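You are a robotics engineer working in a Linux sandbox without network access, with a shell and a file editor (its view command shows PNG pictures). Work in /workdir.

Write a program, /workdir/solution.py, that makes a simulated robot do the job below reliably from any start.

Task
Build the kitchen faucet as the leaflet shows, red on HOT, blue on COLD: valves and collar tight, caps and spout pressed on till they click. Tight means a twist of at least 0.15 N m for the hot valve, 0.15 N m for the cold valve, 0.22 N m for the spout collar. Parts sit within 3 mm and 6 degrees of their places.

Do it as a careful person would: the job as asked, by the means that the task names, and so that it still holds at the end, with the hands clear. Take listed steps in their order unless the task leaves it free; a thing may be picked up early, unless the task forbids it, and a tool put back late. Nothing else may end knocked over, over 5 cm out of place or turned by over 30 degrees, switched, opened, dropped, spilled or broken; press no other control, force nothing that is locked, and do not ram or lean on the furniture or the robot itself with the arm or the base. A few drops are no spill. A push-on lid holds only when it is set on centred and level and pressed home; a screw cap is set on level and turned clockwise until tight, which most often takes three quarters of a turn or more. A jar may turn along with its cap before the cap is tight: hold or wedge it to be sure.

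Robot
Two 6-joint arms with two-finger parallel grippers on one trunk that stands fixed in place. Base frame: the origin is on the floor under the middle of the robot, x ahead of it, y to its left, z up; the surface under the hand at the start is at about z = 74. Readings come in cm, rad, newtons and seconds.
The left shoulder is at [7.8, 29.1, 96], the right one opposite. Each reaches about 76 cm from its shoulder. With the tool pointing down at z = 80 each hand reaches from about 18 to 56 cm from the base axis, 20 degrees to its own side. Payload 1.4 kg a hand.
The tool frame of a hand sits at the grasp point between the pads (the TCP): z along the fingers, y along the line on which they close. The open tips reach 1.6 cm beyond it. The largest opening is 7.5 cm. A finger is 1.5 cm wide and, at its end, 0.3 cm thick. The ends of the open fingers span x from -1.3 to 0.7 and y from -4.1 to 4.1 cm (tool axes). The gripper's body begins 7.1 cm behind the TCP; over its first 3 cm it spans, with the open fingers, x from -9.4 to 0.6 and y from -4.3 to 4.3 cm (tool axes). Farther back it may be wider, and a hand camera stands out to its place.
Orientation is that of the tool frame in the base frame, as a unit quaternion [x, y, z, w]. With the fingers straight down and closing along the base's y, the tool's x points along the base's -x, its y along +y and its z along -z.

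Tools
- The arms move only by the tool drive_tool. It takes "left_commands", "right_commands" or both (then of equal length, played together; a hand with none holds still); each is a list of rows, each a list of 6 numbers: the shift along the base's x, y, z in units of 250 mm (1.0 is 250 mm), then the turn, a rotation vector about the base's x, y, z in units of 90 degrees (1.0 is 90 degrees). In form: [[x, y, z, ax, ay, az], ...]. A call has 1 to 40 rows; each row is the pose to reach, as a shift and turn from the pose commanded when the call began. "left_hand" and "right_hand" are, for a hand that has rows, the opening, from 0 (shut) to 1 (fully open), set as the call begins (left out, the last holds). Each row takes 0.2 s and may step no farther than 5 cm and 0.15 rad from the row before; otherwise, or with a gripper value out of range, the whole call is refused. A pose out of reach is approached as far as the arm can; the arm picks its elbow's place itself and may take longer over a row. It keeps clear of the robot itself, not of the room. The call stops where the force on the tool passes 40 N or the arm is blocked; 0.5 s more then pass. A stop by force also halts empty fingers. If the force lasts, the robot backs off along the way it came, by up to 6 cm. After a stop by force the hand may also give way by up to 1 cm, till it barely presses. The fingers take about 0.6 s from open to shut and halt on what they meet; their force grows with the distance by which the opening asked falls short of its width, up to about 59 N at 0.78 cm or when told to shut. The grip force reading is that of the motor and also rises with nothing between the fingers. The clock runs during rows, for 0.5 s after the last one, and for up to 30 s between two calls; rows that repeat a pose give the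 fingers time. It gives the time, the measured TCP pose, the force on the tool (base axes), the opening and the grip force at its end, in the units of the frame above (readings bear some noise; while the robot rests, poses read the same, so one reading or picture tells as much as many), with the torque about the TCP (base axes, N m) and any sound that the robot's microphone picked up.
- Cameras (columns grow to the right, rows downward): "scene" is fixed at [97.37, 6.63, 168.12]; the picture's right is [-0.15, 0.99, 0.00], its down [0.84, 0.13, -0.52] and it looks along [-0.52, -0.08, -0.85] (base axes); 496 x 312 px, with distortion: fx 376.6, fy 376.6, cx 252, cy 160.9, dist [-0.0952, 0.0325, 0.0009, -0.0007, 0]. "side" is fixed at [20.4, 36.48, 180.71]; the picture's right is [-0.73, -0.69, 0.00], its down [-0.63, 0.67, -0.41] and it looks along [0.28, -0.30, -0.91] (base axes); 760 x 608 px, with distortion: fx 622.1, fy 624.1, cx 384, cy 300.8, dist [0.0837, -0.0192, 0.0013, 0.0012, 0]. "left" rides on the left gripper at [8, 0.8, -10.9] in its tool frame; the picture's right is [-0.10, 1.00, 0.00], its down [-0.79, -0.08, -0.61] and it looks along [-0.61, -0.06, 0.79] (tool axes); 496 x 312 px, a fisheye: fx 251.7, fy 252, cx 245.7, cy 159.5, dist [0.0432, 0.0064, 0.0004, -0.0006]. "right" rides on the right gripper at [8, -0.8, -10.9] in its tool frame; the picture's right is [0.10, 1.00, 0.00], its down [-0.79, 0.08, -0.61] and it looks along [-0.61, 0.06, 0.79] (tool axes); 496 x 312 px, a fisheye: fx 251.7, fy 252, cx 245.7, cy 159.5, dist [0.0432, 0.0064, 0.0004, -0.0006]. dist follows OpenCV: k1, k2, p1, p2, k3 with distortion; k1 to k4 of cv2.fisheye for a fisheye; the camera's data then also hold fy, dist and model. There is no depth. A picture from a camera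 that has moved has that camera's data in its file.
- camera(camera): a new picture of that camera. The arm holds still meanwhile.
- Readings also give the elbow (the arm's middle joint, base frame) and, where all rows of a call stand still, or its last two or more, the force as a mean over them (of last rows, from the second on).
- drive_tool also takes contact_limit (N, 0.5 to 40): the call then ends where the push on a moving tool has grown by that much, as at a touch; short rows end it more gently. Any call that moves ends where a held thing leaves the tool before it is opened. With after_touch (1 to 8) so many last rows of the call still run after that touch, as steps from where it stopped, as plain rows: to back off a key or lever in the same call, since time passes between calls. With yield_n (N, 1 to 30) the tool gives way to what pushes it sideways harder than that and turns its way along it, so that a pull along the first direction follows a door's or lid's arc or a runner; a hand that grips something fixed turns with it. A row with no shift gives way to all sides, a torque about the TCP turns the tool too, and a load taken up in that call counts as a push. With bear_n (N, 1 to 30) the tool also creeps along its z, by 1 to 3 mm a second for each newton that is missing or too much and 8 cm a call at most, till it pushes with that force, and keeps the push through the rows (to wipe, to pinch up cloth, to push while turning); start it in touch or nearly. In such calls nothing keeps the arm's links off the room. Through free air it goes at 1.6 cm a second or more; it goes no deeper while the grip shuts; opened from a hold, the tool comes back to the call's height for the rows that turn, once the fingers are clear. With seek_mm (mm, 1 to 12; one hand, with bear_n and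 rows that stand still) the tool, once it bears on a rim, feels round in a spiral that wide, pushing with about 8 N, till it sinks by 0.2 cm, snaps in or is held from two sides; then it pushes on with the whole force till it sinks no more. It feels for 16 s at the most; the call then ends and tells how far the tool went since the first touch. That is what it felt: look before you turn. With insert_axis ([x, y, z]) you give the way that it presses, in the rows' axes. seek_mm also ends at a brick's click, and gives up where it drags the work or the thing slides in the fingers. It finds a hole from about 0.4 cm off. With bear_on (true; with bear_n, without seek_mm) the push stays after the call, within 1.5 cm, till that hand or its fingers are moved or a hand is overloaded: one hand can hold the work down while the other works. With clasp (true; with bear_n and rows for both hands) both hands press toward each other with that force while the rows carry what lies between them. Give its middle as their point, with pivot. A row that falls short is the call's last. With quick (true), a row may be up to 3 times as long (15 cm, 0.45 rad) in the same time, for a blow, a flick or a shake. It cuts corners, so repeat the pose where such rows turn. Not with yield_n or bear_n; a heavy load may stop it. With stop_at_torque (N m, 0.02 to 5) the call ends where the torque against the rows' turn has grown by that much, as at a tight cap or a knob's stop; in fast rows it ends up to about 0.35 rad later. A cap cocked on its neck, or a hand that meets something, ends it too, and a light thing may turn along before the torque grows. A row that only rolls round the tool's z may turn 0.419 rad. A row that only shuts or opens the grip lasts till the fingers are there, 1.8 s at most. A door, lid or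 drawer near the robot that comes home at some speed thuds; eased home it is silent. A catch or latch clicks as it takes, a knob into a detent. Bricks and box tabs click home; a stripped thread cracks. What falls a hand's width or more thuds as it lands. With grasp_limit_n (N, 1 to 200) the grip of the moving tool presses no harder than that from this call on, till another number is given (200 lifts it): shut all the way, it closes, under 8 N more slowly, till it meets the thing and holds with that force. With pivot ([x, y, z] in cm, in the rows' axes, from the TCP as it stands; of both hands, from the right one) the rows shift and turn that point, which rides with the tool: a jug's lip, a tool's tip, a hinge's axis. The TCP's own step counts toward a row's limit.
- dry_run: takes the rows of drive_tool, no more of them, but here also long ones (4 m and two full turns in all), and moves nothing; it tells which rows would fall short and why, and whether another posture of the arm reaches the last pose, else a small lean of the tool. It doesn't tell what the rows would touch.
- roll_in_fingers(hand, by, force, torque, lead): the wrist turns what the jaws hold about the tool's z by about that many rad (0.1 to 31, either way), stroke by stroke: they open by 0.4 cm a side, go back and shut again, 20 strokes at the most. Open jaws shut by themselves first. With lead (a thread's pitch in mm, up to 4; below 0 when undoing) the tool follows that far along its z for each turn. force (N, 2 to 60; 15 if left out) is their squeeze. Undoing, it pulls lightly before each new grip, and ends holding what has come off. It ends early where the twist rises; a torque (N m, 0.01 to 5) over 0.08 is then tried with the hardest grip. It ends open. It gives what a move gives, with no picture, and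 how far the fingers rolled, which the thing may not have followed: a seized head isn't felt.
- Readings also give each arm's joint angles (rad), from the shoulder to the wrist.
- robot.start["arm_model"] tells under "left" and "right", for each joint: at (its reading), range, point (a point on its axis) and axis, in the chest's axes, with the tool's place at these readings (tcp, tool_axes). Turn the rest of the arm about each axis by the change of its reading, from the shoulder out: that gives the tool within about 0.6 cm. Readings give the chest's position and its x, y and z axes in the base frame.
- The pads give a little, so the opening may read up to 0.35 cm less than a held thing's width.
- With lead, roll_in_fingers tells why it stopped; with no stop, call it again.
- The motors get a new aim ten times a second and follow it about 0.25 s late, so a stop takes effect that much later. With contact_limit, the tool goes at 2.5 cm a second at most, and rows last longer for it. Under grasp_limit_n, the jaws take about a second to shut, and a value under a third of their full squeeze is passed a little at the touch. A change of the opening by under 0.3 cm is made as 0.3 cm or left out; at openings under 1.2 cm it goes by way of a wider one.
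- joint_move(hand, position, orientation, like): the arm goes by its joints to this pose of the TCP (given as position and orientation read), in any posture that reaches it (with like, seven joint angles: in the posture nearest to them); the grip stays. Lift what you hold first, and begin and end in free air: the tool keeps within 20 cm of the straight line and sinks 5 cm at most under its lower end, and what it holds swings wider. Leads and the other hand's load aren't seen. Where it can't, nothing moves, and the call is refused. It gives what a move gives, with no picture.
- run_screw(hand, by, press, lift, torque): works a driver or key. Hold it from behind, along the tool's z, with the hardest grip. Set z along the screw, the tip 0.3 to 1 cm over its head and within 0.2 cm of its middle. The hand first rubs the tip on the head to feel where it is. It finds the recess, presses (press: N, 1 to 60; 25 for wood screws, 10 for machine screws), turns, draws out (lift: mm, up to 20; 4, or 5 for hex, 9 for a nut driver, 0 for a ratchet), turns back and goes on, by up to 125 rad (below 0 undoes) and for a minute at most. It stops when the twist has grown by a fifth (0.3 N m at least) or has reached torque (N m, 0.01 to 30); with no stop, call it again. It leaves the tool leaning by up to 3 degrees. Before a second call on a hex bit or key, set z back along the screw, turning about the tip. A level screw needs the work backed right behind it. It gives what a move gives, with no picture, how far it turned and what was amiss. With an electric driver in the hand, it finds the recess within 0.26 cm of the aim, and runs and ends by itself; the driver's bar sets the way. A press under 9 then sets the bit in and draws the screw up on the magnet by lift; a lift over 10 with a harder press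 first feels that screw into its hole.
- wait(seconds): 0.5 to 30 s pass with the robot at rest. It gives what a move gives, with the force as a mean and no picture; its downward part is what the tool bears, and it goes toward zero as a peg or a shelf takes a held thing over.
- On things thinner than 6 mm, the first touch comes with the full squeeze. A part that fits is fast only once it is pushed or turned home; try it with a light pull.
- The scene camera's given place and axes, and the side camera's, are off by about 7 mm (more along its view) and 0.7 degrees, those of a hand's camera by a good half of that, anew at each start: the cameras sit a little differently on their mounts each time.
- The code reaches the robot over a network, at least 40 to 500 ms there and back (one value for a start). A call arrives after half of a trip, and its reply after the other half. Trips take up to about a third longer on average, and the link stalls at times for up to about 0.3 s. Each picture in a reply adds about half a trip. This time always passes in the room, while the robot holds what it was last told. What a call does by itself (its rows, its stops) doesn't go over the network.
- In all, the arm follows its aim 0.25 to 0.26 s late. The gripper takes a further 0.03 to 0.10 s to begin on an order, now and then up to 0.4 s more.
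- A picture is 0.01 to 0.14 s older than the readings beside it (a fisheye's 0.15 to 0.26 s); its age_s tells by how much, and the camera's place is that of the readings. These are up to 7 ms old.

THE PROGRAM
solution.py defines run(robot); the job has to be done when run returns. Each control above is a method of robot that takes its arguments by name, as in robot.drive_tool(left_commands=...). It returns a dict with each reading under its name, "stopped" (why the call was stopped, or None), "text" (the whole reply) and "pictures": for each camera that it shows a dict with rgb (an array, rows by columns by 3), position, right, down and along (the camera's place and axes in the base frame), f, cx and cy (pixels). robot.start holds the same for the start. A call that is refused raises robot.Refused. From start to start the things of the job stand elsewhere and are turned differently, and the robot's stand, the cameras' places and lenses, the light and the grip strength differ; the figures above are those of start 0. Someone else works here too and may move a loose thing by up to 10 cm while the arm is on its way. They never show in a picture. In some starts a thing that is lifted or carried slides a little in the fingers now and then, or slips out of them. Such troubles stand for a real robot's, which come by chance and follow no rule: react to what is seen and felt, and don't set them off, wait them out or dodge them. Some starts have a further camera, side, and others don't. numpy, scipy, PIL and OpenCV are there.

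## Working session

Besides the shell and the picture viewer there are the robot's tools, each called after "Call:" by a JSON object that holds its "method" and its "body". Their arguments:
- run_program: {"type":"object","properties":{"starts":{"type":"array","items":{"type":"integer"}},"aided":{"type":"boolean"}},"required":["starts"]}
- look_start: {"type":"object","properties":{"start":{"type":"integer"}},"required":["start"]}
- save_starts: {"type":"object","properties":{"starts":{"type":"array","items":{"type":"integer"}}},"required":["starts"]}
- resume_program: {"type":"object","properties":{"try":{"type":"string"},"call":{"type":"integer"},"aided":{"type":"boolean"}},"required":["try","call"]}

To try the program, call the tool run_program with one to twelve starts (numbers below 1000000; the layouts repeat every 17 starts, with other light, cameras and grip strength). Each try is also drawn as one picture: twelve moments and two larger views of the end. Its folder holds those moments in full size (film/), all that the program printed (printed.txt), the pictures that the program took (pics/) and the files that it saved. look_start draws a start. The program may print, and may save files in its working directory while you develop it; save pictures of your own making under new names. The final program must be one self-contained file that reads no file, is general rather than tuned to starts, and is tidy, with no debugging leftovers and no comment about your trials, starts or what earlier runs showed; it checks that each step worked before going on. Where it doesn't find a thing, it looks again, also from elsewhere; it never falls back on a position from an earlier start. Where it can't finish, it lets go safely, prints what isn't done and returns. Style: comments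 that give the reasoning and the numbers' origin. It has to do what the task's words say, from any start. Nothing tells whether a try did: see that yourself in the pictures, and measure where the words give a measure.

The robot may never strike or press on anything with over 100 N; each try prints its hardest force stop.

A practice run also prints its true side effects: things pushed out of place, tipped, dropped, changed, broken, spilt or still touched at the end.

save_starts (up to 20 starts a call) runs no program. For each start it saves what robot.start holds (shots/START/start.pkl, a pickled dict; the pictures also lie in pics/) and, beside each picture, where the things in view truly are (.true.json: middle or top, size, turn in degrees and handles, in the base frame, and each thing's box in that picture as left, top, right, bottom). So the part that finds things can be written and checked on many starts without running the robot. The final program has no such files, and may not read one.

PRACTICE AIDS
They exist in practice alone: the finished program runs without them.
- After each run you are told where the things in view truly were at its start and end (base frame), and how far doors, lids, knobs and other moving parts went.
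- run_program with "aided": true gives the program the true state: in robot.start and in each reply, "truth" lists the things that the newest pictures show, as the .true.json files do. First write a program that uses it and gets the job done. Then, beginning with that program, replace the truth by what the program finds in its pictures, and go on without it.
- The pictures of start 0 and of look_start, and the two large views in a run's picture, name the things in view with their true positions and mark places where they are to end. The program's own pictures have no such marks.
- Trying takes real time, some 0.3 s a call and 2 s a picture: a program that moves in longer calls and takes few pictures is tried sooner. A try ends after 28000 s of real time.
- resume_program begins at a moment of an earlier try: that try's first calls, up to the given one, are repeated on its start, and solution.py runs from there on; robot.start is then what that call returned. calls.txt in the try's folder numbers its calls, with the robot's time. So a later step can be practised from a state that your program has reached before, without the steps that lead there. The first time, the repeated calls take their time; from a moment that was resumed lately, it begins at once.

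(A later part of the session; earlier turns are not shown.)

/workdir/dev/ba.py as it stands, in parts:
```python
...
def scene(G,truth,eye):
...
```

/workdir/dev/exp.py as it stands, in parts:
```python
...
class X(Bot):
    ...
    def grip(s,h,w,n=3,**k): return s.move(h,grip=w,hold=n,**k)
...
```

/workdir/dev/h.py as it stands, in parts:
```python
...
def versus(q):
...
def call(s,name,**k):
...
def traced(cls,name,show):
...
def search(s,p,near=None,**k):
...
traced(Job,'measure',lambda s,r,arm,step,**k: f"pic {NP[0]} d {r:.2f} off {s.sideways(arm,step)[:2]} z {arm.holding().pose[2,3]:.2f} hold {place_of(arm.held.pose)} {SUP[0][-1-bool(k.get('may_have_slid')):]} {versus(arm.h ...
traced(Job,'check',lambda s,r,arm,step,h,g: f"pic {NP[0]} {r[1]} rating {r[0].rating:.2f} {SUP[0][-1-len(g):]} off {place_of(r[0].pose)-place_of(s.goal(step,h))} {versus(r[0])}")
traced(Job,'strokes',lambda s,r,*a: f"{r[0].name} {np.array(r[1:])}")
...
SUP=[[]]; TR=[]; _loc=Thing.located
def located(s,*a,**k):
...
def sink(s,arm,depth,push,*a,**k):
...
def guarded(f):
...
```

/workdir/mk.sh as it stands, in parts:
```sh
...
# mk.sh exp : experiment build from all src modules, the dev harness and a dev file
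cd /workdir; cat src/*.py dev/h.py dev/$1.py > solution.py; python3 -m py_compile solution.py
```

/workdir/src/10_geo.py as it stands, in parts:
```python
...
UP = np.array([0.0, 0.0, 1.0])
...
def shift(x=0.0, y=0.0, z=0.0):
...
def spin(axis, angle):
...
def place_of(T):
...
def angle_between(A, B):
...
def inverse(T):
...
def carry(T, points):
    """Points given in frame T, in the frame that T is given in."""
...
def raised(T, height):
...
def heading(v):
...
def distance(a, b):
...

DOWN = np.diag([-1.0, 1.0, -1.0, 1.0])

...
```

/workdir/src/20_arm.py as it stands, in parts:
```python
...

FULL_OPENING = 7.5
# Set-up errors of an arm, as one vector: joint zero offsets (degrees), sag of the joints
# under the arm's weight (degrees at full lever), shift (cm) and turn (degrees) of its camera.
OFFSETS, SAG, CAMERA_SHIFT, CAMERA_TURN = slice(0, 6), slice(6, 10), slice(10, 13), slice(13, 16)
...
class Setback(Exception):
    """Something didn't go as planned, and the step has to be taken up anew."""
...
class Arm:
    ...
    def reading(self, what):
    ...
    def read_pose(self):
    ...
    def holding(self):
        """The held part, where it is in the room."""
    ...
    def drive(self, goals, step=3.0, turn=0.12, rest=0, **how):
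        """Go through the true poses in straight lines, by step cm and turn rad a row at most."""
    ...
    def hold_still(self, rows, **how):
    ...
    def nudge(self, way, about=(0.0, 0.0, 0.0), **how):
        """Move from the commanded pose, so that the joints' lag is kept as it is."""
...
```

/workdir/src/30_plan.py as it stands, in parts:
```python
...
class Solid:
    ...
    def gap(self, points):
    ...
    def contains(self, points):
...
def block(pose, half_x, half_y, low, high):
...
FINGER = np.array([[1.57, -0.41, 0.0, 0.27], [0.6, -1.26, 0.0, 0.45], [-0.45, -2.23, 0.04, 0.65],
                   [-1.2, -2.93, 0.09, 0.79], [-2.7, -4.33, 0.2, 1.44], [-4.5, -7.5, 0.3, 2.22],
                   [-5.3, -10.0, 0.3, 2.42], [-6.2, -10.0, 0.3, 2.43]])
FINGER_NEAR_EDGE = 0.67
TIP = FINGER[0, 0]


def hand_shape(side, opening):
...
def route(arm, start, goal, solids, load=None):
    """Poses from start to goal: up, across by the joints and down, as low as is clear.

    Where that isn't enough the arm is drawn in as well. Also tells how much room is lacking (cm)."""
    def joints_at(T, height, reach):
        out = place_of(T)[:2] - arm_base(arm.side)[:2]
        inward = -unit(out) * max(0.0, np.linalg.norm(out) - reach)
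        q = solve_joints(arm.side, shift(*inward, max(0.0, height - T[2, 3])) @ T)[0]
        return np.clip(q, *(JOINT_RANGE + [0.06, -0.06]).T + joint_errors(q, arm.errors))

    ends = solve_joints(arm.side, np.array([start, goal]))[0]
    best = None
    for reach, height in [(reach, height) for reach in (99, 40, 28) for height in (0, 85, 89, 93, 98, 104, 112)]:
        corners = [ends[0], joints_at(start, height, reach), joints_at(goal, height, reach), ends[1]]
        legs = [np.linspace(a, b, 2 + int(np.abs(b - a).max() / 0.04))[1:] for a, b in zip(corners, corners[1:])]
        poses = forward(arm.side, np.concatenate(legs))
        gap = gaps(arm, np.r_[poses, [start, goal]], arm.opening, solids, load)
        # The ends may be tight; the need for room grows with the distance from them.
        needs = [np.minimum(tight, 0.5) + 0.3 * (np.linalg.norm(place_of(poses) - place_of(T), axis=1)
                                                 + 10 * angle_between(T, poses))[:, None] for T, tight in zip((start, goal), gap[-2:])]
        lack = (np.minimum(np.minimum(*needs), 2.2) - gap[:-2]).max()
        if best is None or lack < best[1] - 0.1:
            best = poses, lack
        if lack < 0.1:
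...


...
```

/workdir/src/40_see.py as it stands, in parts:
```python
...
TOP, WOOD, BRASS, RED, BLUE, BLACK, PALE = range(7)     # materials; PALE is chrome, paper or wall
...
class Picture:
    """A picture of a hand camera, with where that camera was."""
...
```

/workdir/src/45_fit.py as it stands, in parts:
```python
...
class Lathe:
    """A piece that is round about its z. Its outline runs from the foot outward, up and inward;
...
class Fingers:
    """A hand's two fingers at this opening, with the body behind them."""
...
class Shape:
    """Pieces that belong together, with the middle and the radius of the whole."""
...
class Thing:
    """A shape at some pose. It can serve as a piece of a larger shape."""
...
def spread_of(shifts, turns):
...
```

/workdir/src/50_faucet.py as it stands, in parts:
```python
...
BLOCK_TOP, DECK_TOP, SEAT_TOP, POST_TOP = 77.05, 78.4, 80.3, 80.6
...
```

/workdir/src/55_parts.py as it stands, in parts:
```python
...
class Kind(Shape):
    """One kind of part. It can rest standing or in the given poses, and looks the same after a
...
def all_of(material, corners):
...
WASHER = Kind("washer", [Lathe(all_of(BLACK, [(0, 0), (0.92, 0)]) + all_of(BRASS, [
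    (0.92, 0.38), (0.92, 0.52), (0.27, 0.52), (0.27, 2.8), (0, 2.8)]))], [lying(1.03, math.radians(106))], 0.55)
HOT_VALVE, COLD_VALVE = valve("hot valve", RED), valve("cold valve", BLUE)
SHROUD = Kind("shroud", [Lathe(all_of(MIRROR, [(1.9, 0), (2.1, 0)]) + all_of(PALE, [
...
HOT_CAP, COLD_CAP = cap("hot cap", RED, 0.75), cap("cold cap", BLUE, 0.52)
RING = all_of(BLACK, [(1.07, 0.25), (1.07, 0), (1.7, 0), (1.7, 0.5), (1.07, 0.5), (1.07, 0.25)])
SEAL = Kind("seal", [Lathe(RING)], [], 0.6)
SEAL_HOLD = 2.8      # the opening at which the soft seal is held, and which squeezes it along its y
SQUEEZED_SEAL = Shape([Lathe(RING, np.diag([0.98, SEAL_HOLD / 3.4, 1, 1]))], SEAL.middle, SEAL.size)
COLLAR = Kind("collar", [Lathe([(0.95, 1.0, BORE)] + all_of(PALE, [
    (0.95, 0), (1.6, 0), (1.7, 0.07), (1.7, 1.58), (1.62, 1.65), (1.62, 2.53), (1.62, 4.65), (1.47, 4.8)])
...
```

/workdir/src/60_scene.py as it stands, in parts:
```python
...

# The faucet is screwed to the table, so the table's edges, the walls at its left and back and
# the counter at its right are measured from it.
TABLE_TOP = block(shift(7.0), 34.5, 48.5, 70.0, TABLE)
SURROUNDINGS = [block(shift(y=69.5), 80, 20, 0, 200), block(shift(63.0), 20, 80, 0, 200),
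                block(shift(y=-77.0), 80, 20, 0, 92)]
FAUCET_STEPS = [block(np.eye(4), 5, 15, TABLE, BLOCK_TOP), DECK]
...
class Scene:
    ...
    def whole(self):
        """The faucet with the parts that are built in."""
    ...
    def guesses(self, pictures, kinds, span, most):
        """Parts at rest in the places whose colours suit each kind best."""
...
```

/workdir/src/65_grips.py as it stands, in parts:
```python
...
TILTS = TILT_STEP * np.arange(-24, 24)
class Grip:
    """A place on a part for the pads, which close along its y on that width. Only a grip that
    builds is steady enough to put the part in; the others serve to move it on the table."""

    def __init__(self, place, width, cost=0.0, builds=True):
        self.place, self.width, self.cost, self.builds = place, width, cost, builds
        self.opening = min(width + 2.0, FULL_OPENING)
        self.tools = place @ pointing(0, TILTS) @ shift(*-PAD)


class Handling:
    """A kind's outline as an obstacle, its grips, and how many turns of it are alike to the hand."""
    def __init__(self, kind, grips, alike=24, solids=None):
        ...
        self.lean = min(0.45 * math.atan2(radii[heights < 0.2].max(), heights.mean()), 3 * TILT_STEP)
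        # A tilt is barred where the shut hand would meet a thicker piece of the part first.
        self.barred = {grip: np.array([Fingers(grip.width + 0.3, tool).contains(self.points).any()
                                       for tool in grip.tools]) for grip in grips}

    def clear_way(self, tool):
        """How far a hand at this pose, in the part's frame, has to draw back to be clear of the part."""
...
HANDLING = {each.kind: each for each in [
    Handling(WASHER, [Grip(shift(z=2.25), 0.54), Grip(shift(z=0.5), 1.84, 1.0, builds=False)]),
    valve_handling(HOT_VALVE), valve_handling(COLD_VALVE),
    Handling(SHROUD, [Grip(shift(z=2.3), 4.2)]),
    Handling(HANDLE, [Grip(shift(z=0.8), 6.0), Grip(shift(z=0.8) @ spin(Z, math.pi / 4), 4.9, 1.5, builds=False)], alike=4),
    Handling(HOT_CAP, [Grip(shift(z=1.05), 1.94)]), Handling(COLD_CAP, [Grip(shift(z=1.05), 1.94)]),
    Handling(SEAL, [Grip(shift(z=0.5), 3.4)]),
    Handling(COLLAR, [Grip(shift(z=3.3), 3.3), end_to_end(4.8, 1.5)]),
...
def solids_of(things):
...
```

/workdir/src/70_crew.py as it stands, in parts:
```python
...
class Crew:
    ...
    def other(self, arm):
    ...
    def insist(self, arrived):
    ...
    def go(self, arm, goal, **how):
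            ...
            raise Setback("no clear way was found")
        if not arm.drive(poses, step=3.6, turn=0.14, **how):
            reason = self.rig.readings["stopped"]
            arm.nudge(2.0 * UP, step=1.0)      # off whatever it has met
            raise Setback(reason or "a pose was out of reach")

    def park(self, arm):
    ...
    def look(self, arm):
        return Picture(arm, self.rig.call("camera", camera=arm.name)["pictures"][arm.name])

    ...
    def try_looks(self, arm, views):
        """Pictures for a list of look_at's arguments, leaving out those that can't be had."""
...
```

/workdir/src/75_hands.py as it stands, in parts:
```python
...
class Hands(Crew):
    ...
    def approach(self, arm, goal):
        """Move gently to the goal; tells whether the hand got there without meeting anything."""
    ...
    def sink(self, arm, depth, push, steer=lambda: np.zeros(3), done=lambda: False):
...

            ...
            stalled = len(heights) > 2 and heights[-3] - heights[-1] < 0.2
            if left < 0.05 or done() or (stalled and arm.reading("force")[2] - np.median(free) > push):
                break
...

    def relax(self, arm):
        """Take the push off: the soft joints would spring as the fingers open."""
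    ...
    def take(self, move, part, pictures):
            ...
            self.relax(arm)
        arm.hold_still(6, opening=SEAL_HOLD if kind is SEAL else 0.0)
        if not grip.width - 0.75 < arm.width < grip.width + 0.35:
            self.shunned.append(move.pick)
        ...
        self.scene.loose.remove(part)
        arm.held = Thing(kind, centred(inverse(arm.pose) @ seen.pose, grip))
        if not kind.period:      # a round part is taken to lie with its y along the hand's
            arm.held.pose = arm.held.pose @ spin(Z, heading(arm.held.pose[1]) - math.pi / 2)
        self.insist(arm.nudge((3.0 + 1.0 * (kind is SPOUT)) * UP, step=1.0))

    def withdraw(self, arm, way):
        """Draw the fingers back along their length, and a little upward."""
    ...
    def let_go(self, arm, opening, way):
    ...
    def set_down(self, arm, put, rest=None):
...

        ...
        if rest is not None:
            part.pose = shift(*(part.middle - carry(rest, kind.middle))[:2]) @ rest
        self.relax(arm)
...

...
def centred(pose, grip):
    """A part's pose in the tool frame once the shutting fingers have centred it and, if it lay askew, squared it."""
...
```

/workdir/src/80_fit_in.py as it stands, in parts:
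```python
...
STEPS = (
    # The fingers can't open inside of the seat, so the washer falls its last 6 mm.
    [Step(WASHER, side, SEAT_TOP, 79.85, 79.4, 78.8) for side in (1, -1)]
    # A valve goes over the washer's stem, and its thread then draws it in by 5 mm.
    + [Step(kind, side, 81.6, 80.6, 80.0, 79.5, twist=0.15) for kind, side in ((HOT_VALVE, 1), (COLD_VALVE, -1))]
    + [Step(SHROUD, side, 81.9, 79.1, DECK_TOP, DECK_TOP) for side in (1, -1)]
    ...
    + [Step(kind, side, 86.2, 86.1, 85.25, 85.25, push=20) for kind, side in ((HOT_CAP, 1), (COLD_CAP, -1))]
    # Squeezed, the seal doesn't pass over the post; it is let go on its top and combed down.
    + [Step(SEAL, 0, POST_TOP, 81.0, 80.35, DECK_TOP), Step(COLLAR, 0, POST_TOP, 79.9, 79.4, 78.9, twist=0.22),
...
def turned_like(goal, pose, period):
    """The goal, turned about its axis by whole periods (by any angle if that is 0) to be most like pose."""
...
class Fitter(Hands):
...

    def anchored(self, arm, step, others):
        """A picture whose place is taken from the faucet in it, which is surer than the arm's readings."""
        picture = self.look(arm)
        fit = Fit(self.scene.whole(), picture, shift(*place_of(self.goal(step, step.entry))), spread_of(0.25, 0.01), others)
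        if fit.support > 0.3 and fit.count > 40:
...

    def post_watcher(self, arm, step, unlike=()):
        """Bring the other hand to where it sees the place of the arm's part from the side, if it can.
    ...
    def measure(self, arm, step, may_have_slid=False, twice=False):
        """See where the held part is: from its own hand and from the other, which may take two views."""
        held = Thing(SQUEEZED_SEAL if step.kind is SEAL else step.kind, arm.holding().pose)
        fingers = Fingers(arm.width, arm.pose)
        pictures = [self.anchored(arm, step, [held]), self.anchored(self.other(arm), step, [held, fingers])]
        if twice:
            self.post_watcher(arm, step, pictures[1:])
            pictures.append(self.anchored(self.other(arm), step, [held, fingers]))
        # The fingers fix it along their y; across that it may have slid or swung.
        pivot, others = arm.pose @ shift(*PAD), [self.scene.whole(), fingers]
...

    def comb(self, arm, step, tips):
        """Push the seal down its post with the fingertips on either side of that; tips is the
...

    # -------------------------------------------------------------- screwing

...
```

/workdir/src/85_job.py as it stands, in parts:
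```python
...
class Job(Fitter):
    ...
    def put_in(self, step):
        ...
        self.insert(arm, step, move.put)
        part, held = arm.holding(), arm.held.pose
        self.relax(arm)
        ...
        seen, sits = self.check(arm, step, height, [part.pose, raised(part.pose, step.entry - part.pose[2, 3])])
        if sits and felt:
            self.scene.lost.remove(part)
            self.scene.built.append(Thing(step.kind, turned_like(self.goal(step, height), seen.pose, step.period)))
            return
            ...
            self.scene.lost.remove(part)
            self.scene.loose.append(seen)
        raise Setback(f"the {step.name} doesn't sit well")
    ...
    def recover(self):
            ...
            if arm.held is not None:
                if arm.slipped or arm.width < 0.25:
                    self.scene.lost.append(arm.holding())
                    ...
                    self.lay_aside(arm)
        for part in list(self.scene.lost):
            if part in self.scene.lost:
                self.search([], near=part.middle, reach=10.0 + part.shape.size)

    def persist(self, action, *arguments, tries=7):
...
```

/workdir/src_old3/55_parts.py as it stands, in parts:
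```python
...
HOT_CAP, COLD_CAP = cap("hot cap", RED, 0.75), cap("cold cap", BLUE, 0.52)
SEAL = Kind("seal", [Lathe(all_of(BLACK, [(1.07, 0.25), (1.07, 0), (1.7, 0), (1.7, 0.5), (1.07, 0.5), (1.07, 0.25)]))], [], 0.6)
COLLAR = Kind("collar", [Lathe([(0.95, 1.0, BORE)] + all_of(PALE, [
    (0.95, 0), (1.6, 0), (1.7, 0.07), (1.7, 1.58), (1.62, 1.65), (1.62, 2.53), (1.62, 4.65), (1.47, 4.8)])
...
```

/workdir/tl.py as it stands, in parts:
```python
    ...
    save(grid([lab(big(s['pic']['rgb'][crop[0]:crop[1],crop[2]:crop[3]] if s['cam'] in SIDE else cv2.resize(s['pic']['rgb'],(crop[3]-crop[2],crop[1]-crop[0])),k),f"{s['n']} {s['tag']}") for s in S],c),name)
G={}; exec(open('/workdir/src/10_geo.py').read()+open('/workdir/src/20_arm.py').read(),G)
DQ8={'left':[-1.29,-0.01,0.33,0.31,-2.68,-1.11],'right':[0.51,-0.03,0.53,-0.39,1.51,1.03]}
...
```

View /workdir/v/s.png

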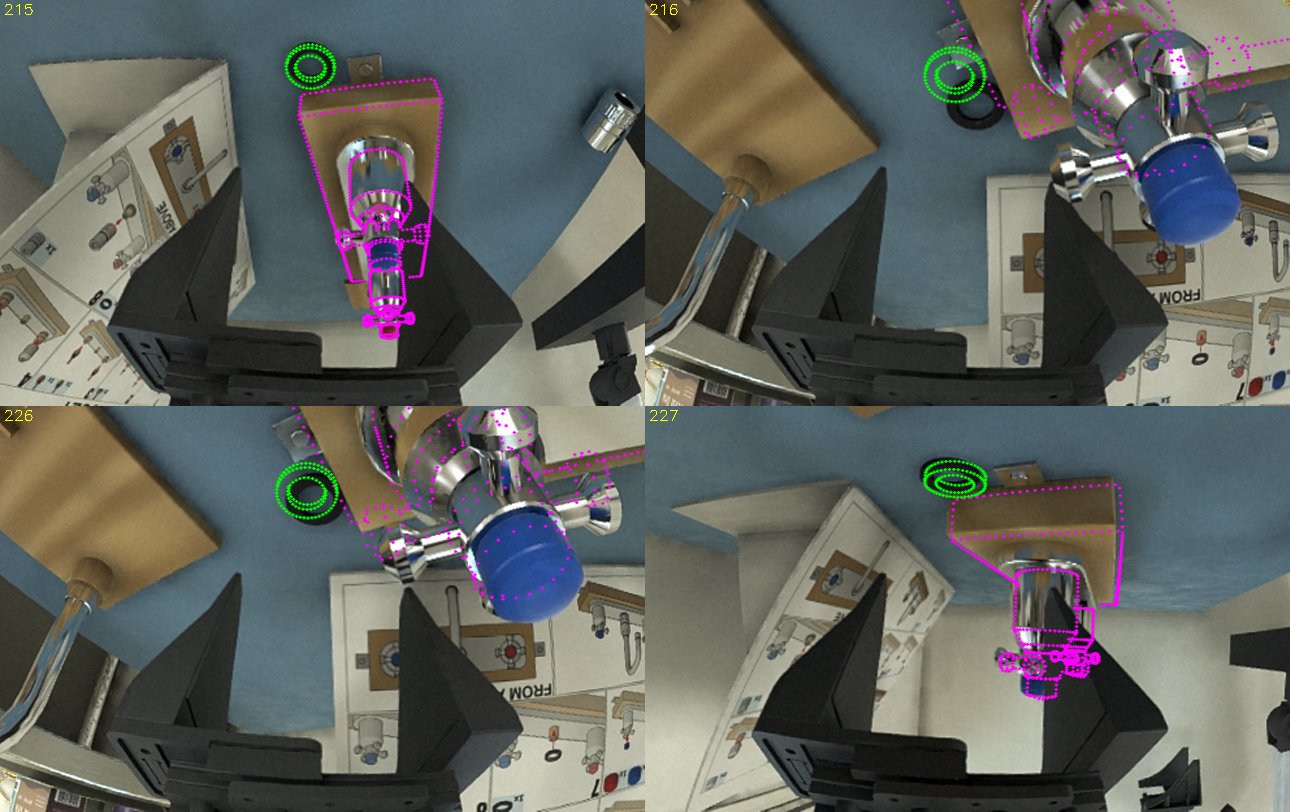

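```bash
cd /workdir; cp -r src src_old4; python3 - <<'E'
import re
def sub(f,a,b,n=1):
    s=open(f).read(); assert s.count(a)>=1,(f,a); assert n!=1 or s.count(a)==1,(f,a,s.count(a)); open(f,'w').write(s.replace(a,b))
# counter
sub('src/60_scene.py','''# The faucet is screwed to the table, so the table's edges, the walls at its left and back and
# the counter at its right are measured from it.''','''# The faucet is screwed to the table, so the table's edges, the walls at its left and back and
# the counter at its right, with the groceries on that, are measured from it.''')
sub('src/60_scene.py','block(shift(y=-77.0), 80, 20, 0, 92)]','block(shift(y=-69.5), 80, 20, 0, 92), block(shift(y=-77.0), 80, 20, 0, 112)]')
# look waits, go resyncs
sub('src/70_crew.py','''        return Picture(arm, self.rig.call("camera", camera=arm.name)["pictures"][arm.name])''',
'''        self.rig.call("wait", seconds=0.5)      # a picture is a quarter of a second old, and the arm lags as much
        return Picture(arm, self.rig.call("camera", camera=arm.name)["pictures"][arm.name])''')
sub('src/70_crew.py','''        if not arm.drive(poses, step=3.6, turn=0.14, **how):
            reason = self.rig.readings["stopped"]
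            arm.nudge(2.0 * UP, step=1.0)      # off whatever it has met
            raise Setback(reason or "a pose was out of reach")
''','''        if not arm.drive(poses, step=3.6, turn=0.14, rest=1, **how):
            reason = self.rig.readings["stopped"]
            arm.nudge(2.0 * UP, step=1.0)      # off whatever it has met
            raise Setback(reason or "a pose was out of reach")
        # In free air the hand rests near its aim, unless the robot has changed that after a stop.
        if distance(place_of(arm.aim), place_of(arm.read_pose())) > 0.55 and np.linalg.norm(arm.reading("force")) < 8:
            arm.aim = arm.read_pose()
            self.insist(arm.drive(goal))
''')
# route
sub('src/30_plan.py','''        lack = (np.minimum(np.minimum(*needs), 2.2) - gap[:-2]).max()
''','''        lack = (np.minimum(np.minimum(*needs), 2.2) - gap[:-2]).max()
        lack += 5 * max(0.0, (np.minimum(gap[-2:].min(0), 0.4) - gap[:-2]).max() - 0.2)      # a touch is worse still
''')
# seal by its wall
sub('src/55_parts.py','''RING = all_of(BLACK, [(1.07, 0.25), (1.07, 0), (1.7, 0), (1.7, 0.5), (1.07, 0.5), (1.07, 0.25)])
SEAL = Kind("seal", [Lathe(RING)], [], 0.6)
SEAL_HOLD = 2.8      # the opening at which the soft seal is held, and which squeezes it along its y
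SQUEEZED_SEAL = Shape([Lathe(RING, np.diag([0.98, SEAL_HOLD / 3.4, 1, 1]))], SEAL.middle, SEAL.size)
''','''SEAL = Kind("seal", [Lathe(all_of(BLACK, [(1.07, 0.25), (1.07, 0), (1.7, 0), (1.7, 0.5), (1.07, 0.5), (1.07, 0.25)]))], [], 0.6)
''')
sub('src/55_parts.py','''HOT_VALVE, COLD_VALVE =''','''# Of a washer in its dark seat only the stem shows, and not by its colour.
WASHER_STEM = Shape([Lathe(all_of(PALE, [(0.27, 0.52), (0.27, 2.8), (0, 2.8)]))], WASHER.middle, WASHER.size)
HOT_VALVE, COLD_VALVE =''')
sub('src/65_grips.py','''    builds is steady enough to put the part in; the others serve to move it on the table."""

    def __init__(self, place, width, cost=0.0, builds=True):
        self.place, self.width, self.cost, self.builds = place, width, cost, builds
''','''    builds is steady enough to put the part in; the others serve to move it on the table.
    tilts (rad) is the range in which the tool may lean, if the part's shape doesn't tell that."""

    def __init__(self, place, width, cost=0.0, builds=True, tilts=None):
        self.place, self.width, self.cost, self.builds, self.tilts = place, width, cost, builds, tilts
''')
sub('src/65_grips.py','''        # A tilt is barred where the shut hand would meet a thicker piece of the part first.
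        self.barred = {grip: np.array([Fingers(grip.width + 0.3, tool).contains(self.points).any()
                                       for tool in grip.tools]) for grip in grips}
''','''        self.barred = {grip: self.barred_tilts(grip) for grip in grips}

    def barred_tilts(self, grip):
        """The tilts at which the shutting hand would meet a thicker piece of the part first."""
        if grip.tilts is not None:
            return (TILTS < grip.tilts[0]) | (TILTS > grip.tilts[1])
        return np.array([Fingers(grip.width + 0.3, tool).contains(self.points).any() for tool in grip.tools])
''')
sub('src/65_grips.py','''    Handling(SEAL, [Grip(shift(z=0.5), 3.4)]),''','''    # The soft seal only stays round if it is pinched by its wall, with one fingertip in its hole.
    Handling(SEAL, [Grip(shift(0, side * 1.385, 1.1), 0.63, tilts=(-0.01, 0.55)) for side in (-1, 1)]),''')
sub('src/75_hands.py','''        arm.hold_still(6, opening=SEAL_HOLD if kind is SEAL else 0.0)
        if not grip.width - 0.75 < arm.width < grip.width + 0.35:''','''        arm.hold_still(6, opening=0.0)
        if not max(grip.width - 0.75, EMPTY) < arm.width < grip.width + 0.35:''')
sub('src/75_hands.py','''        arm.held = Thing(kind, centred(inverse(arm.pose) @ seen.pose, grip))
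        if not kind.period:      # a round part is taken to lie with its y along the hand's
            arm.held.pose = arm.held.pose @ spin(Z, heading(arm.held.pose[1]) - math.pi / 2)
''','''        pose = inverse(arm.pose) @ seen.pose
        if not kind.period and abs(pose[1, 2]) < 0.7:      # a round part is taken to lie with its y along the hand's
            pose = pose @ spin(Z, heading(pose[1]) - math.pi / 2)
        arm.held = Thing(kind, centred(pose, grip))
''')
sub('src/20_arm.py','''FULL_OPENING = 7.5
''','''FULL_OPENING = 7.5
EMPTY = 0.12      # fingers that shut closer than this hold nothing
''')
sub('src/85_job.py','arm.width < 0.25','arm.width < EMPTY')
sub('src/75_hands.py','''            part.pose = shift(*(part.middle - carry(rest, kind.middle))[:2]) @ rest''','''            part.pose = turned_like(shift(*(part.middle - carry(rest, kind.middle))[:2]) @ rest, part.pose, 0.0)''')
# turned_like moves to the poses
s=open('src/80_fit_in.py').read(); m=re.search(r'def turned_like.*?\n\n\n',s,re.S).group(0); open('src/80_fit_in.py','w').write(s.replace(m,''))
sub('src/10_geo.py','''DOWN = np.diag''',m+'DOWN = np.diag')
sub('src/75_hands.py','''            if left < 0.05 or done() or (stalled and arm.reading("force")[2] - np.median(free) > push):''','''            if left < 0.05 or done() or (stalled and arm.reading("force")[2] - min(np.median(free), 8.0) > push):''')
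f='src/80_fit_in.py'
sub(f,'''    # Squeezed, the seal doesn't pass over the post; it is let go on its top and combed down.''','''    # The finger in the seal doesn't pass over the post, so the seal is let go at its top and combed down.''')
sub(f,'''    def anchored(self, arm, step, others):
        """A picture whose place is taken from the faucet in it, which is surer than the arm's readings."""
        picture = self.look(arm)
''','''    def anchored(self, picture, step, others):
        """The picture with its place taken from the faucet in it, which is surer than the arm's readings."""
''')
sub(f,'''        held = Thing(SQUEEZED_SEAL if step.kind is SEAL else step.kind, arm.holding().pose)
        fingers = Fingers(arm.width, arm.pose)
        pictures = [self.anchored(arm, step, [held]), self.anchored(self.other(arm), step, [held, fingers])]
        if twice:
            self.post_watcher(arm, step, pictures[1:])
            pictures.append(self.anchored(self.other(arm), step, [held, fingers]))
''','''        pictures = [self.look(arm), self.look(self.other(arm))]
        if twice:
            self.post_watcher(arm, step, pictures[1:])
            pictures.append(self.look(self.other(arm)))
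        held, fingers = arm.holding(), Fingers(arm.width, arm.pose)
        pictures = [self.anchored(picture, step, [held, fingers]) for picture in pictures]
''')
s=open(f).read(); a=s.index('    def comb('); b=s.index('    # -------------------------------------------------------------- screwing')
s=s[:a]+'''    def comb(self, arm, step):
        """Push the seal down its post with a fingertip on either side of that. Tells whether
        they got down to the height of the seated seal."""
        def height():
            return carry(arm.pose, TIPS)[2]

        above = shift(*(place_of(self.goal(step, POST_TOP + 1.2)) - carry(arm.pose, TIPS))) @ arm.pose
        arm.hold_still(1, opening=2.4)
        if self.approach(arm, above):
            self.sink(arm, height() - DECK_TOP - 0.3, 4.0, lambda: (place_of(above) - place_of(arm.pose)) * [1, 1, 0])
            self.relax(arm)
        down = height() < DECK_TOP + 1.0
        self.insist(arm.nudge((POST_TOP + 1.2 - height()) * UP, step=1.0))
        return down

    def check(self, arm, step, goal, guesses):
        """Look at the part that the arm has just let go of, which is to be at goal and may be at one
        of the guesses. Returns it as it is seen, and whether it sits in its place."""
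        in_place = Thing(WASHER_STEM if step.kind is WASHER else step.kind, goal.pose)
        pictures, others = [self.look(arm), self.look(self.other(arm))], [Fingers(arm.width, arm.pose)]
        for last in (False, True):
            pictures = [self.anchored(picture, step, others + [goal]) for picture in pictures]
            others = others + [self.scene.whole()]
            seated = in_place.located(pictures, spread_of(0.1, 0.03), others)
            astray = max((Thing(step.kind, guess).located(pictures, spread_of(0.4, 0.15), others) for guess in guesses),
                         key=lambda part: part.support)
            seen = astray if astray.support > 1.2 * seated.support else seated
            seen.rating = seen.support / step.kind.usual
            # The task allows 3 mm and 6 degrees.
            askew = angle_between(seen.pose, turned_like(goal.pose, seen.pose, step.period))
            sits = seen.rating > 0.5 and distance(seen.middle, goal.middle) < 0.35 and askew < (0.1 if step.period else 0.2)
            if sits or last:
                return seen, sits
            self.unseen = solids_of([goal] + [Thing(step.kind, guess) for guess in guesses])
            pictures, others = self.try_looks(arm, [(goal.middle, 0.5, 17 + step.kind.size, {"azimuth": a}) for a in (-0.6, 0.6)]), []
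            self.unseen = []

'''+s[b:]
open(f,'w').write(s)
sub('src/30_plan.py','''TIP = FINGER[0, 0]
''','''TIP = FINGER[0, 0]
TIPS = np.array([(FINGER[0, 1] + FINGER_NEAR_EDGE) / 2, 0.0, TIP])      # the middle between the fingers' ends
''')
f='src/85_job.py'
s=open(f).read(); a=s.index('        part, held = arm.holding(), arm.held.pose'); b=s.index('        if sits and felt:')
s=s[:a]+'''        part, way, felt = arm.holding(), HANDLING[step.kind].clear_way(inverse(arm.held.pose)), True
        self.scene.lost.append(part)      # until it is seen to sit well
        if step.kind is SEAL:
            self.relax(arm)
            self.insist(arm.nudge(0.2 * UP))      # the inner fingertip opens across the post's top
            self.let_go(arm, 1.6, 0.5)
            felt = any(self.comb(arm, step) for _ in range(2))
            self.withdraw(arm, 3.0)
        else:
            self.let_go(arm, opening, way)
        goal = Thing(step.kind, turned_like(self.goal(step, step.release if step.twist else step.seated), part.pose, step.period))
        seen, sits = self.check(arm, step, goal, [part.pose, raised(part.pose, step.entry - part.pose[2, 3])])
'''+s[b:]
s=s.replace("Thing(step.kind, turned_like(self.goal(step, height), seen.pose, step.period))","Thing(step.kind, turned_like(goal.pose, seen.pose, step.period))")
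s=s.replace("            self.scene.loose.append(seen)","            self.scene.loose.append(Thing(step.kind, seen.pose))")
s=s.replace('''        for part in list(self.scene.lost):
            if part in self.scene.lost:
                self.search([], near=part.middle, reach=10.0 + part.shape.size)
''','''        while self.scene.lost:
            part = self.scene.lost[0]
            self.search([], near=part.middle, reach=10.0 + part.shape.size)
            self.scene.lost = [other for other in self.scene.lost if other is not part]
''')
open(f,'w').write(s)
sub('dev/h.py','''traced(Job,'check',lambda s,r,arm,step,h,g: f"pic {NP[0]} {r[1]} rating {r[0].rating:.2f} {SUP[0][-1-len(g):]} off {place_of(r[0].pose)-place_of(s.goal(step,h))} {versus(r[0])}")''',
'''traced(Job,'check',lambda s,r,arm,step,h,g: f"pic {NP[0]} {r[1]} rating {r[0].rating:.2f} {SUP[0][-1-len(g):]} off {place_of(r[0].pose)-place_of(h.pose)} {versus(Thing(step.kind,r[0].pose))}")''')
E
cat > dev/g4.py <<'E'

# only the middle: seal, collar, spout
STEPS[:]=STEPS[10:]
FRESH[0]=True
run=guarded(run)
E
./mk.sh g4
cat dev/p1.py; cat dev/par.sh
```

```text
# offline: plan every part of every layout from the truth
from dv import *
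FXY=pickle.load(open('v/ref.pkl','rb'))[0]
GOALS={WASHER:(79.3,3),HOT_VALVE:(80,4),COLD_VALVE:(80,4),SHROUD:(78.4,9),HANDLE:(83.6,5),HOT_CAP:(85.25,3),COLD_CAP:(85.25,3),SEAL:(80.4,3),COLLAR:(79.4,4),SPOUT:(81.5,4)}
SEATED={WASHER:78.8,HOT_VALVE:79.5,COLD_VALVE:79.5,SEAL:78.4,COLLAR:78.9}
ORDER=[(WASHER,1),(WASHER,-1),(HOT_VALVE,1),(COLD_VALVE,-1),(SHROUD,1),(SHROUD,-1),(HANDLE,1),(HANDLE,-1),(HOT_CAP,1),(COLD_CAP,-1),(SEAL,0),(COLLAR,0),(SPOUT,0)]
for i in eval(sys.argv[1]):
    S,A,P=detload(i); line=f'{i}: '; t0=time.time()
    for kind,side in ORDER:
        z,lift=GOALS[kind]; goal=S.faucet.pose@shift(0,side*SEAT_Y,z); c=[q for q in S.loose if q.shape is kind]
        if c:
            part=max(c,key=lambda q:q.middle[1]*side); S.loose.remove(part); pose=part.pose; line+=kind.name[:6]+':'
            fixed=S.fixtures()+solids_of(S.loose+S.built)+TRUNK
            sol={a:fixed+S.on_faucet([TABLE_TOP])+arm_solids(-a.side,shift(25,-33*a.side,103)@pointing(0,.15)) for a in A.values()}
            for n in range(3):
                m=Planner(kind,S,sol,[]).plan(pose,goal,lift,free_spots(S,fixed))
                if m.arm is None: line+='NONE'; break
                tl=lambda T:round(math.degrees(math.acos(-T[2,2])))
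                line+=f"{m.arm.name[0].upper()}{HANDLING[kind].grips.index(m.grip) or ''}({m.cost:.1f},{tl(m.pick)}>{tl(m.put)})"+('' if m.rest is None else 's' if upright(m.rest) else 'l')
                if m.rest is None: break
                pose=m.rest
            line+=' '
        S.built.append(Thing(kind,S.faucet.pose@shift(0,side*SEAT_Y,SEATED.get(kind,z))))
    print(line,round(time.time()-t0))
(OMP_NUM_THREADS=1 python3 - "range(0,${2:-12},2)" < dev/$1.py > /tmp/a.txt 2>&1 &  OMP_NUM_THREADS=1 python3 - "range(1,${2:-12},2)" < dev/$1.py > /tmp/b.txt 2>&1; wait); cat /tmp/a.txt /tmp/b.txt
```

Call:
{"method": "run_program", "body": {"starts": [0,1,3,5,6,10], "aided": true}}

```text
start 0: the program ran to its end; ended at 463 s after 268 calls; force stops 0; side effects: none; picture: runs/024_start0/film.png
truly, at the start (base frame, cm): jumper washer middle [47.2, 17.1, 75.4], turned 38.0 degrees; valve shroud middle [60.0, 43.0, 76.6], turned -166.0 degrees; cross handle middle [33.1, -19.2, 74.8], turned -92.0 degrees; jumper washer middle [49.6, 31.9, 75.4], turned 157.0 degrees; valve shroud middle [33.9, 35.2, 76.6], turned 42.0 degrees; cross handle middle [63.7, 2.5, 74.8], turned -162.0 degrees; spout seal middle [54.6, -19.0, 74.2], turned -76.0 degrees; hot valve middle [69.2, 14.2, 75.3], turned 27.0 degrees; hot index cap middle [58.4, -18.9, 74.8], turned 150.0 degrees; cold valve middle [29.1, 17.0, 75.3], turned 100.0 degrees; cold index cap middle [32.6, -4.6, 74.8], turned 77.0 degrees; spout collar middle [40.0, 24.6, 75.7], turned -15.0 degrees; swan neck spout middle [60.7, -36.0, 83.5], turned -78.0 degrees; valve board middle [56.5, 29.0, 75.2], turned -90.0 degrees; spout board middle [59.2, -33.2, 75.6], turned -78.0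 degrees
truly, at the end (base frame, cm): jumper washer middle [47.2, 17.1, 75.4], turned 38.0 degrees; valve shroud middle [60.0, 43.0, 76.6], turned -166.0 degrees; cross handle middle [33.1, -19.2, 74.8], turned -92.0 degrees; jumper washer middle [49.6, 31.9, 75.4], turned 157.0 degrees; valve shroud middle [33.9, 35.2, 76.6], turned 42.0 degrees; cross handle middle [63.7, 2.5, 74.8], turned -162.0 degrees; spout seal middle [53.5, 0.0, 78.6], turned -83.0 degrees; hot valve middle [69.2, 14.2, 75.3], turned 27.0 degrees; hot index cap middle [58.4, -18.9, 74.8], turned 150.0 degrees; cold valve middle [29.1, 17.0, 75.3], turned 100.0 degrees; cold index cap middle [32.6, -4.6, 74.8], turned 77.0 degrees; spout collar middle [40.0, 24.6, 75.7], turned -15.0 degrees; swan neck spout middle [60.7, -36.0, 83.5], turned -78.0 degrees; valve board middle [56.5, 29.0, 75.2], turned -90.0 degrees; spout board middle [59.2, -33.2, 75.6], turned -78.0 degrees
Setback: the seal doesn't sit well
Setback: the seal is out of reach
Setback: the seal is out of reach
Setback: the seal is out of reach
Setback: the seal is out of reach
Setback: the seal is out of reach
Setback: the seal is out of reach
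Giving up: it went wrong too often
Not done: seal, collar, spout

start 1: the program ran to its end; ended at 754 s after 482 calls; force stops 0; side effects: none; picture: runs/024_start1/film.png
truly, at the start (base frame, cm): jumper washer middle [34.0, 16.5, 75.4], turned -165.0 degrees; valve shroud middle [40.5, 27.2, 76.6], turned -21.0 degrees; cross handle middle [37.8, -12.5, 74.8], turned -20.0 degrees; jumper washer middle [68.9, 29.7, 75.4], turned -19.0 degrees; valve shroud middle [37.7, 40.7, 76.6], turned 148.0 degrees; cross handle middle [28.1, 0.1, 74.8], turned -65.0 degrees; spout seal middle [52.1, -17.0, 74.2], turned 128.0 degrees; hot valve middle [39.9, -1.2, 75.3], turned -71.0 degrees; hot index cap middle [35.3, 8.7, 74.8], turned -102.0 degrees; cold valve middle [32.4, 23.8, 75.3], turned 109.0 degrees; cold index cap middle [41.8, 18.1, 74.8], turned 132.0 degrees; spout collar middle [27.0, -11.0, 75.7], turned 59.0 degrees; swan neck spout middle [44.0, -35.0, 83.5], turned -87.0 degrees; spout board middle [43.0, -32.0, 75.6], turned -87.0 degrees; valve board middle [51.5, 29.0, 75.2], turned -90.0 degrees
truly, at the end (base frame, cm): jumper washer middle [34.0, 16.5, 75.4], turned -165.0 degrees; valve shroud middle [40.5, 27.2, 76.6], turned -21.0 degrees; cross handle middle [37.8, -12.5, 74.8], turned -20.0 degrees; jumper washer middle [68.9, 29.7, 75.4], turned -19.0 degrees; valve shroud middle [37.7, 40.7, 76.6], turned 148.0 degrees; cross handle middle [28.1, 0.1, 74.8], turned -65.0 degrees; spout seal middle [48.5, -0.1, 78.6], turned -86.0 degrees; hot valve middle [39.9, -1.2, 75.3], turned -71.0 degrees; hot index cap middle [35.3, 8.7, 74.8], turned -102.0 degrees; cold valve middle [32.4, 23.8, 75.3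], turned 109.0 degrees; cold index cap middle [41.8, 18.1, 74.8], turned 132.0 degrees; spout collar middle [48.5, 0.0, 81.3], turned 65.0 degrees; swan neck spout middle [43.0, -0.1, 90.1], turned -89.0 degrees; spout board middle [42.8, -32.0, 75.6], turned -87.0 degrees; valve board middle [51.5, 29.0, 75.2], turned -90.0 degrees
The faucet is built.

start 3: the program ran to its end; ended at 645 s after 418 calls; force stops 0; side effects: none; picture: runs/024_start3/film.png
truly, at the start (base frame, cm): jumper washer middle [31.3, 25.9, 75.4], turned 54.0 degrees; valve shroud middle [55.0, 32.6, 76.6], turned 117.0 degrees; cross handle middle [24.3, -9.7, 74.8], turned -111.0 degrees; jumper washer middle [30.1, 1.4, 75.4], turned 74.0 degrees; valve shroud middle [34.6, 12.1, 76.6], turned 67.0 degrees; cross handle middle [21.6, 1.7, 74.8], turned 96.0 degrees; spout seal middle [38.1, -37.6, 74.2], turned 96.0 degrees; hot valve middle [23.2, 32.3, 75.3], turned -88.0 degrees; hot index cap middle [52.9, 2.0, 74.8], turned -111.0 degrees; cold valve middle [18.9, 23.2, 75.3], turned -172.0 degrees; cold index cap middle [55.4, -3.6, 74.8], turned 75.0 degrees; spout collar middle [24.8, 11.1, 75.7], turned -111.0 degrees; swan neck spout middle [50.4, -33.5, 83.5], turned -69.0 degrees; spout board middle [48.5, -31.0, 75.6], turned -69.0 degrees; valve board middle [46.5, 24.0, 75.2], turned -90.0 degrees
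truly, at the end (base frame, cm): jumper washer middle [31.3, 25.9, 75.4], turned 54.0 degrees; valve shroud middle [55.0, 32.6, 76.6], turned 117.0 degrees; cross handle middle [24.3, -9.7, 74.8], turned -111.0 degrees; jumper washer middle [30.1, 1.4, 75.4], turned 74.0 degrees; valve shroud middle [34.6, 12.1, 76.6], turned 67.0 degrees; cross handle middle [21.6, 1.7, 74.8], turned 96.0 degrees; spout seal middle [43.8, -5.5, 79.9], turned 171.0 degrees; hot valve middle [23.2, 32.3, 75.3], turned -88.0 degrees; hot index cap middle [52.9, 2.0, 74.8], turned -111.0 degrees; cold valve middle [18.9, 23.2, 75.3], turned -172.0 degrees; cold index cap middle [55.4, -3.6, 74.8], turned 75.0 degrees; spout collar middle [24.8, 11.1, 75.7], turned -111.0 degrees; swan neck spout middle [50.4, -33.5, 83.5], turned -69.0 degrees; valve board middle [46.5, 24.0, 75.2], turned -90.0 degrees; spout board middle [48.5, -31.0, 75.6], turned -69.0 degrees
Setback: the seal doesn't sit well
Giving up: dev: too many searches
Not done: seal, collar, spout

start 5: the program ran to its end; ended at 561 s after 317 calls; force stops 0; side effects: none; picture: runs/024_start5/film.png
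truly, at the start (base frame, cm): jumper washer middle [44.8, 12.0, 75.4], turned 30.0 degrees; valve shroud middle [34.8, 10.8, 76.6], turned -51.0 degrees; cross handle middle [40.2, -16.6, 74.8], turned -163.0 degrees; jumper washer middle [47.6, 30.0, 75.4], turned -95.0 degrees; valve shroud middle [40.4, 24.1, 76.6], turned 156.0 degrees; cross handle middle [44.6, -27.6, 74.8], turned 50.0 degrees; spout seal middle [63.6, -29.9, 75.2], turned -98.0 degrees; hot valve middle [61.5, 32.2, 75.3], turned 141.0 degrees; hot index cap middle [37.0, -34.8, 74.8], turned 173.0 degrees; cold valve middle [29.5, 29.7, 75.3], turned -44.0 degrees; cold index cap middle [61.2, -17.9, 74.8], turned -141.0 degrees; spout collar middle [39.6, -4.1, 75.7], turned -118.0 degrees; swan neck spout middle [67.7, -36.5, 83.5], turned -54.0 degrees; valve board middle [56.5, 24.2, 75.2], turned -83.0 degrees
truly, at the end (base frame, cm): jumper washer middle [44.8, 12.0, 75.4], turned 30.0 degrees; valve shroud middle [34.8, 10.8, 76.6], turned -51.0 degrees; cross handle middle [40.2, -16.6, 74.8], turned -163.0 degrees; jumper washer middle [47.6, 30.0, 75.4], turned -95.0 degrees; valve shroud middle [40.4, 24.1, 76.6], turned 156.0 degrees; cross handle middle [44.6, -27.6, 74.8], turned 50.0 degrees; spout seal middle [53.5, -5.0, 78.6], turned 13.0 degrees; hot valve middle [61.5, 32.2, 75.3], turned 141.0 degrees; hot index cap middle [37.0, -34.8, 74.8], turned 173.0 degrees; cold valve middle [29.5, 29.7, 75.3], turned -44.0 degrees; cold index cap middle [61.2, -17.9, 74.8], turned -141.0 degrees; spout collar middle [39.6, -4.1, 75.7], turned -118.0 degrees; swan neck spout middle [67.7, -36.5, 83.5], turned -54.0 degrees; valve board middle [56.5, 24.2, 75.2], turned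 -83.0 degrees
truly, parts that move: tea box lid turns from 0 (shut) to 150 (open) degrees: -0 at the start, -0 to -0 on the way, -0 at the end
Setback: the seal doesn't sit well
Setback: the seal is out of reach
Setback: the seal is out of reach
Setback: the seal is out of reach
Setback: the seal is out of reach
Setback: the seal is out of reach
Setback: the seal is out of reach
Giving up: it went wrong too often
Not done: seal, collar, spout

start 6: the program ran to its end; ended at 396 s after 240 calls; force stops 0; side effects: none; picture: runs/024_start6/film.png
truly, at the start (base frame, cm): jumper washer middle [57.0, 44.5, 75.4], turned 66.0 degrees; valve shroud middle [35.1, 39.2, 76.6], turned 4.0 degrees; cross handle middle [36.5, 7.5, 74.8], turned -141.0 degrees; jumper washer middle [42.5, 17.6, 75.4], turned 160.0 degrees; valve shroud middle [46.4, -4.2, 76.6], turned -47.0 degrees; cross handle middle [33.3, -5.7, 74.8], turned 163.0 degrees; spout seal middle [28.7, -19.2, 74.8], turned 45.0 degrees; hot valve middle [64.9, 36.6, 75.3], turned -123.0 degrees; hot index cap middle [43.1, 44.1, 74.8], turned 73.0 degrees; cold valve middle [51.7, 25.9, 75.4], turned -115.0 degrees; cold index cap middle [41.4, 32.8, 74.8], turned 35.0 degrees; spout collar middle [34.5, 27.1, 75.7], turned -7.0 degrees; swan neck spout middle [40.9, -26.7, 83.5], turned -89.0 degrees; spout board middle [40.0, -23.7, 75.6], turned -89.0 degrees; valve board middle [54.8, 33.2, 75.2], turned -96.0 degrees
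truly, at the end (base frame, cm): jumper washer middle [57.0, 44.5, 75.4], turned 66.0 degrees; valve shroud middle [35.1, 39.2, 76.6], turned 4.0 degrees; cross handle middle [36.5, 7.5, 74.8], turned -141.0 degrees; jumper washer middle [42.5, 17.6, 75.4], turned 160.0 degrees; valve shroud middle [46.4, -4.2, 76.6], turned -47.0 degrees; cross handle middle [33.3, -5.7, 74.8], turned 163.0 degrees; spout seal middle [53.5, 5.0, 79.9], turned 93.0 degrees; hot valve middle [64.9, 36.6, 75.3], turned -123.0 degrees; hot index cap middle [43.1, 44.1, 74.8], turned 73.0 degrees; cold valve middle [51.7, 25.9, 75.4], turned -115.0 degrees; cold index cap middle [41.4, 32.8, 74.8], turned 35.0 degrees; spout collar middle [34.5, 27.1, 75.7], turned -7.0 degrees; swan neck spout middle [40.8, -26.8, 83.5], turned -89.0 degrees; spout board middle [39.9, -23.8, 75.6], turned -89.0 degrees; valve board middle [54.8, 33.2, 75.2], turned -96.0 degrees
Setback: the seal doesn't sit well
Setback: the seal is out of reach
Setback: the seal is out of reach
Setback: the seal is out of reach
Setback: the seal is out of reach
Setback: the seal is out of reach
Setback: the seal is out of reach
Giving up: it went wrong too often
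Not done: seal, collar, spout

start 10: the program ran to its end; ended at 709 s after 390 calls; force stops 0; side effects: none; picture: runs/024_start10/film.png
truly, at the start (base frame, cm): jumper washer middle [32.0, 41.0, 75.4], turned -57.0 degrees; valve shroud middle [31.6, 26.7, 76.6], turned 129.0 degrees; cross handle middle [25.6, -4.5, 74.8], turned 21.0 degrees; jumper washer middle [39.6, 43.2, 75.4], turned 109.0 degrees; valve shroud middle [38.7, -2.0, 76.6], turned 15.0 degrees; cross handle middle [28.7, -22.4, 74.8], turned -145.0 degrees; spout seal middle [59.3, -13.6, 75.0], turned -171.0 degrees; hot valve middle [46.2, 29.7, 76.3], turned -145.0 degrees; hot index cap middle [59.4, 1.2, 74.8], turned -168.0 degrees; cold valve middle [52.7, 24.6, 75.4], turned -101.0 degrees; cold index cap middle [32.5, 18.1, 74.8], turned -171.0 degrees; spout collar middle [35.2, 9.2, 75.7], turned -156.0 degrees; swan neck spout middle [57.6, -24.9, 83.5], turned -86.0 degrees; valve board middle [50.7, 32.5, 75.2], turned -101.0 degrees; spout board middle [56.6, -22.0, 75.6], turned -86.0 degrees
truly, at the end (base frame, cm): jumper washer middle [32.0, 41.0, 75.4], turned -57.0 degrees; valve shroud middle [31.6, 26.7, 76.6], turned 129.0 degrees; cross handle middle [25.6, -4.5, 74.8], turned 21.0 degrees; jumper washer middle [39.6, 43.2, 75.4], turned 109.0 degrees; valve shroud middle [38.7, -2.0, 76.6], turned 15.0 degrees; cross handle middle [28.7, -22.4, 74.8], turned -145.0 degrees; spout seal middle [48.5, 5.0, 78.6], turned -78.0 degrees; hot valve middle [46.2, 29.7, 76.3], turned -145.0 degrees; hot index cap middle [59.4, 1.2, 74.8], turned -168.0 degrees; cold valve middle [52.7, 24.6, 75.4], turned -101.0 degrees; cold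 index cap middle [32.5, 18.1, 74.8], turned -171.0 degrees; spout collar middle [48.5, 5.0, 81.3], turned 126.0 degrees; swan neck spout middle [43.0, 4.9, 90.1], turned -90.0 degrees; valve board middle [50.7, 32.5, 75.2], turned -101.0 degrees; spout board middle [56.3, -22.2, 75.6], turned -88.0 degrees
Setback: stopped in row 5 (left hand): the held thing left the tool; the commanded pose is
The faucet is built.
```

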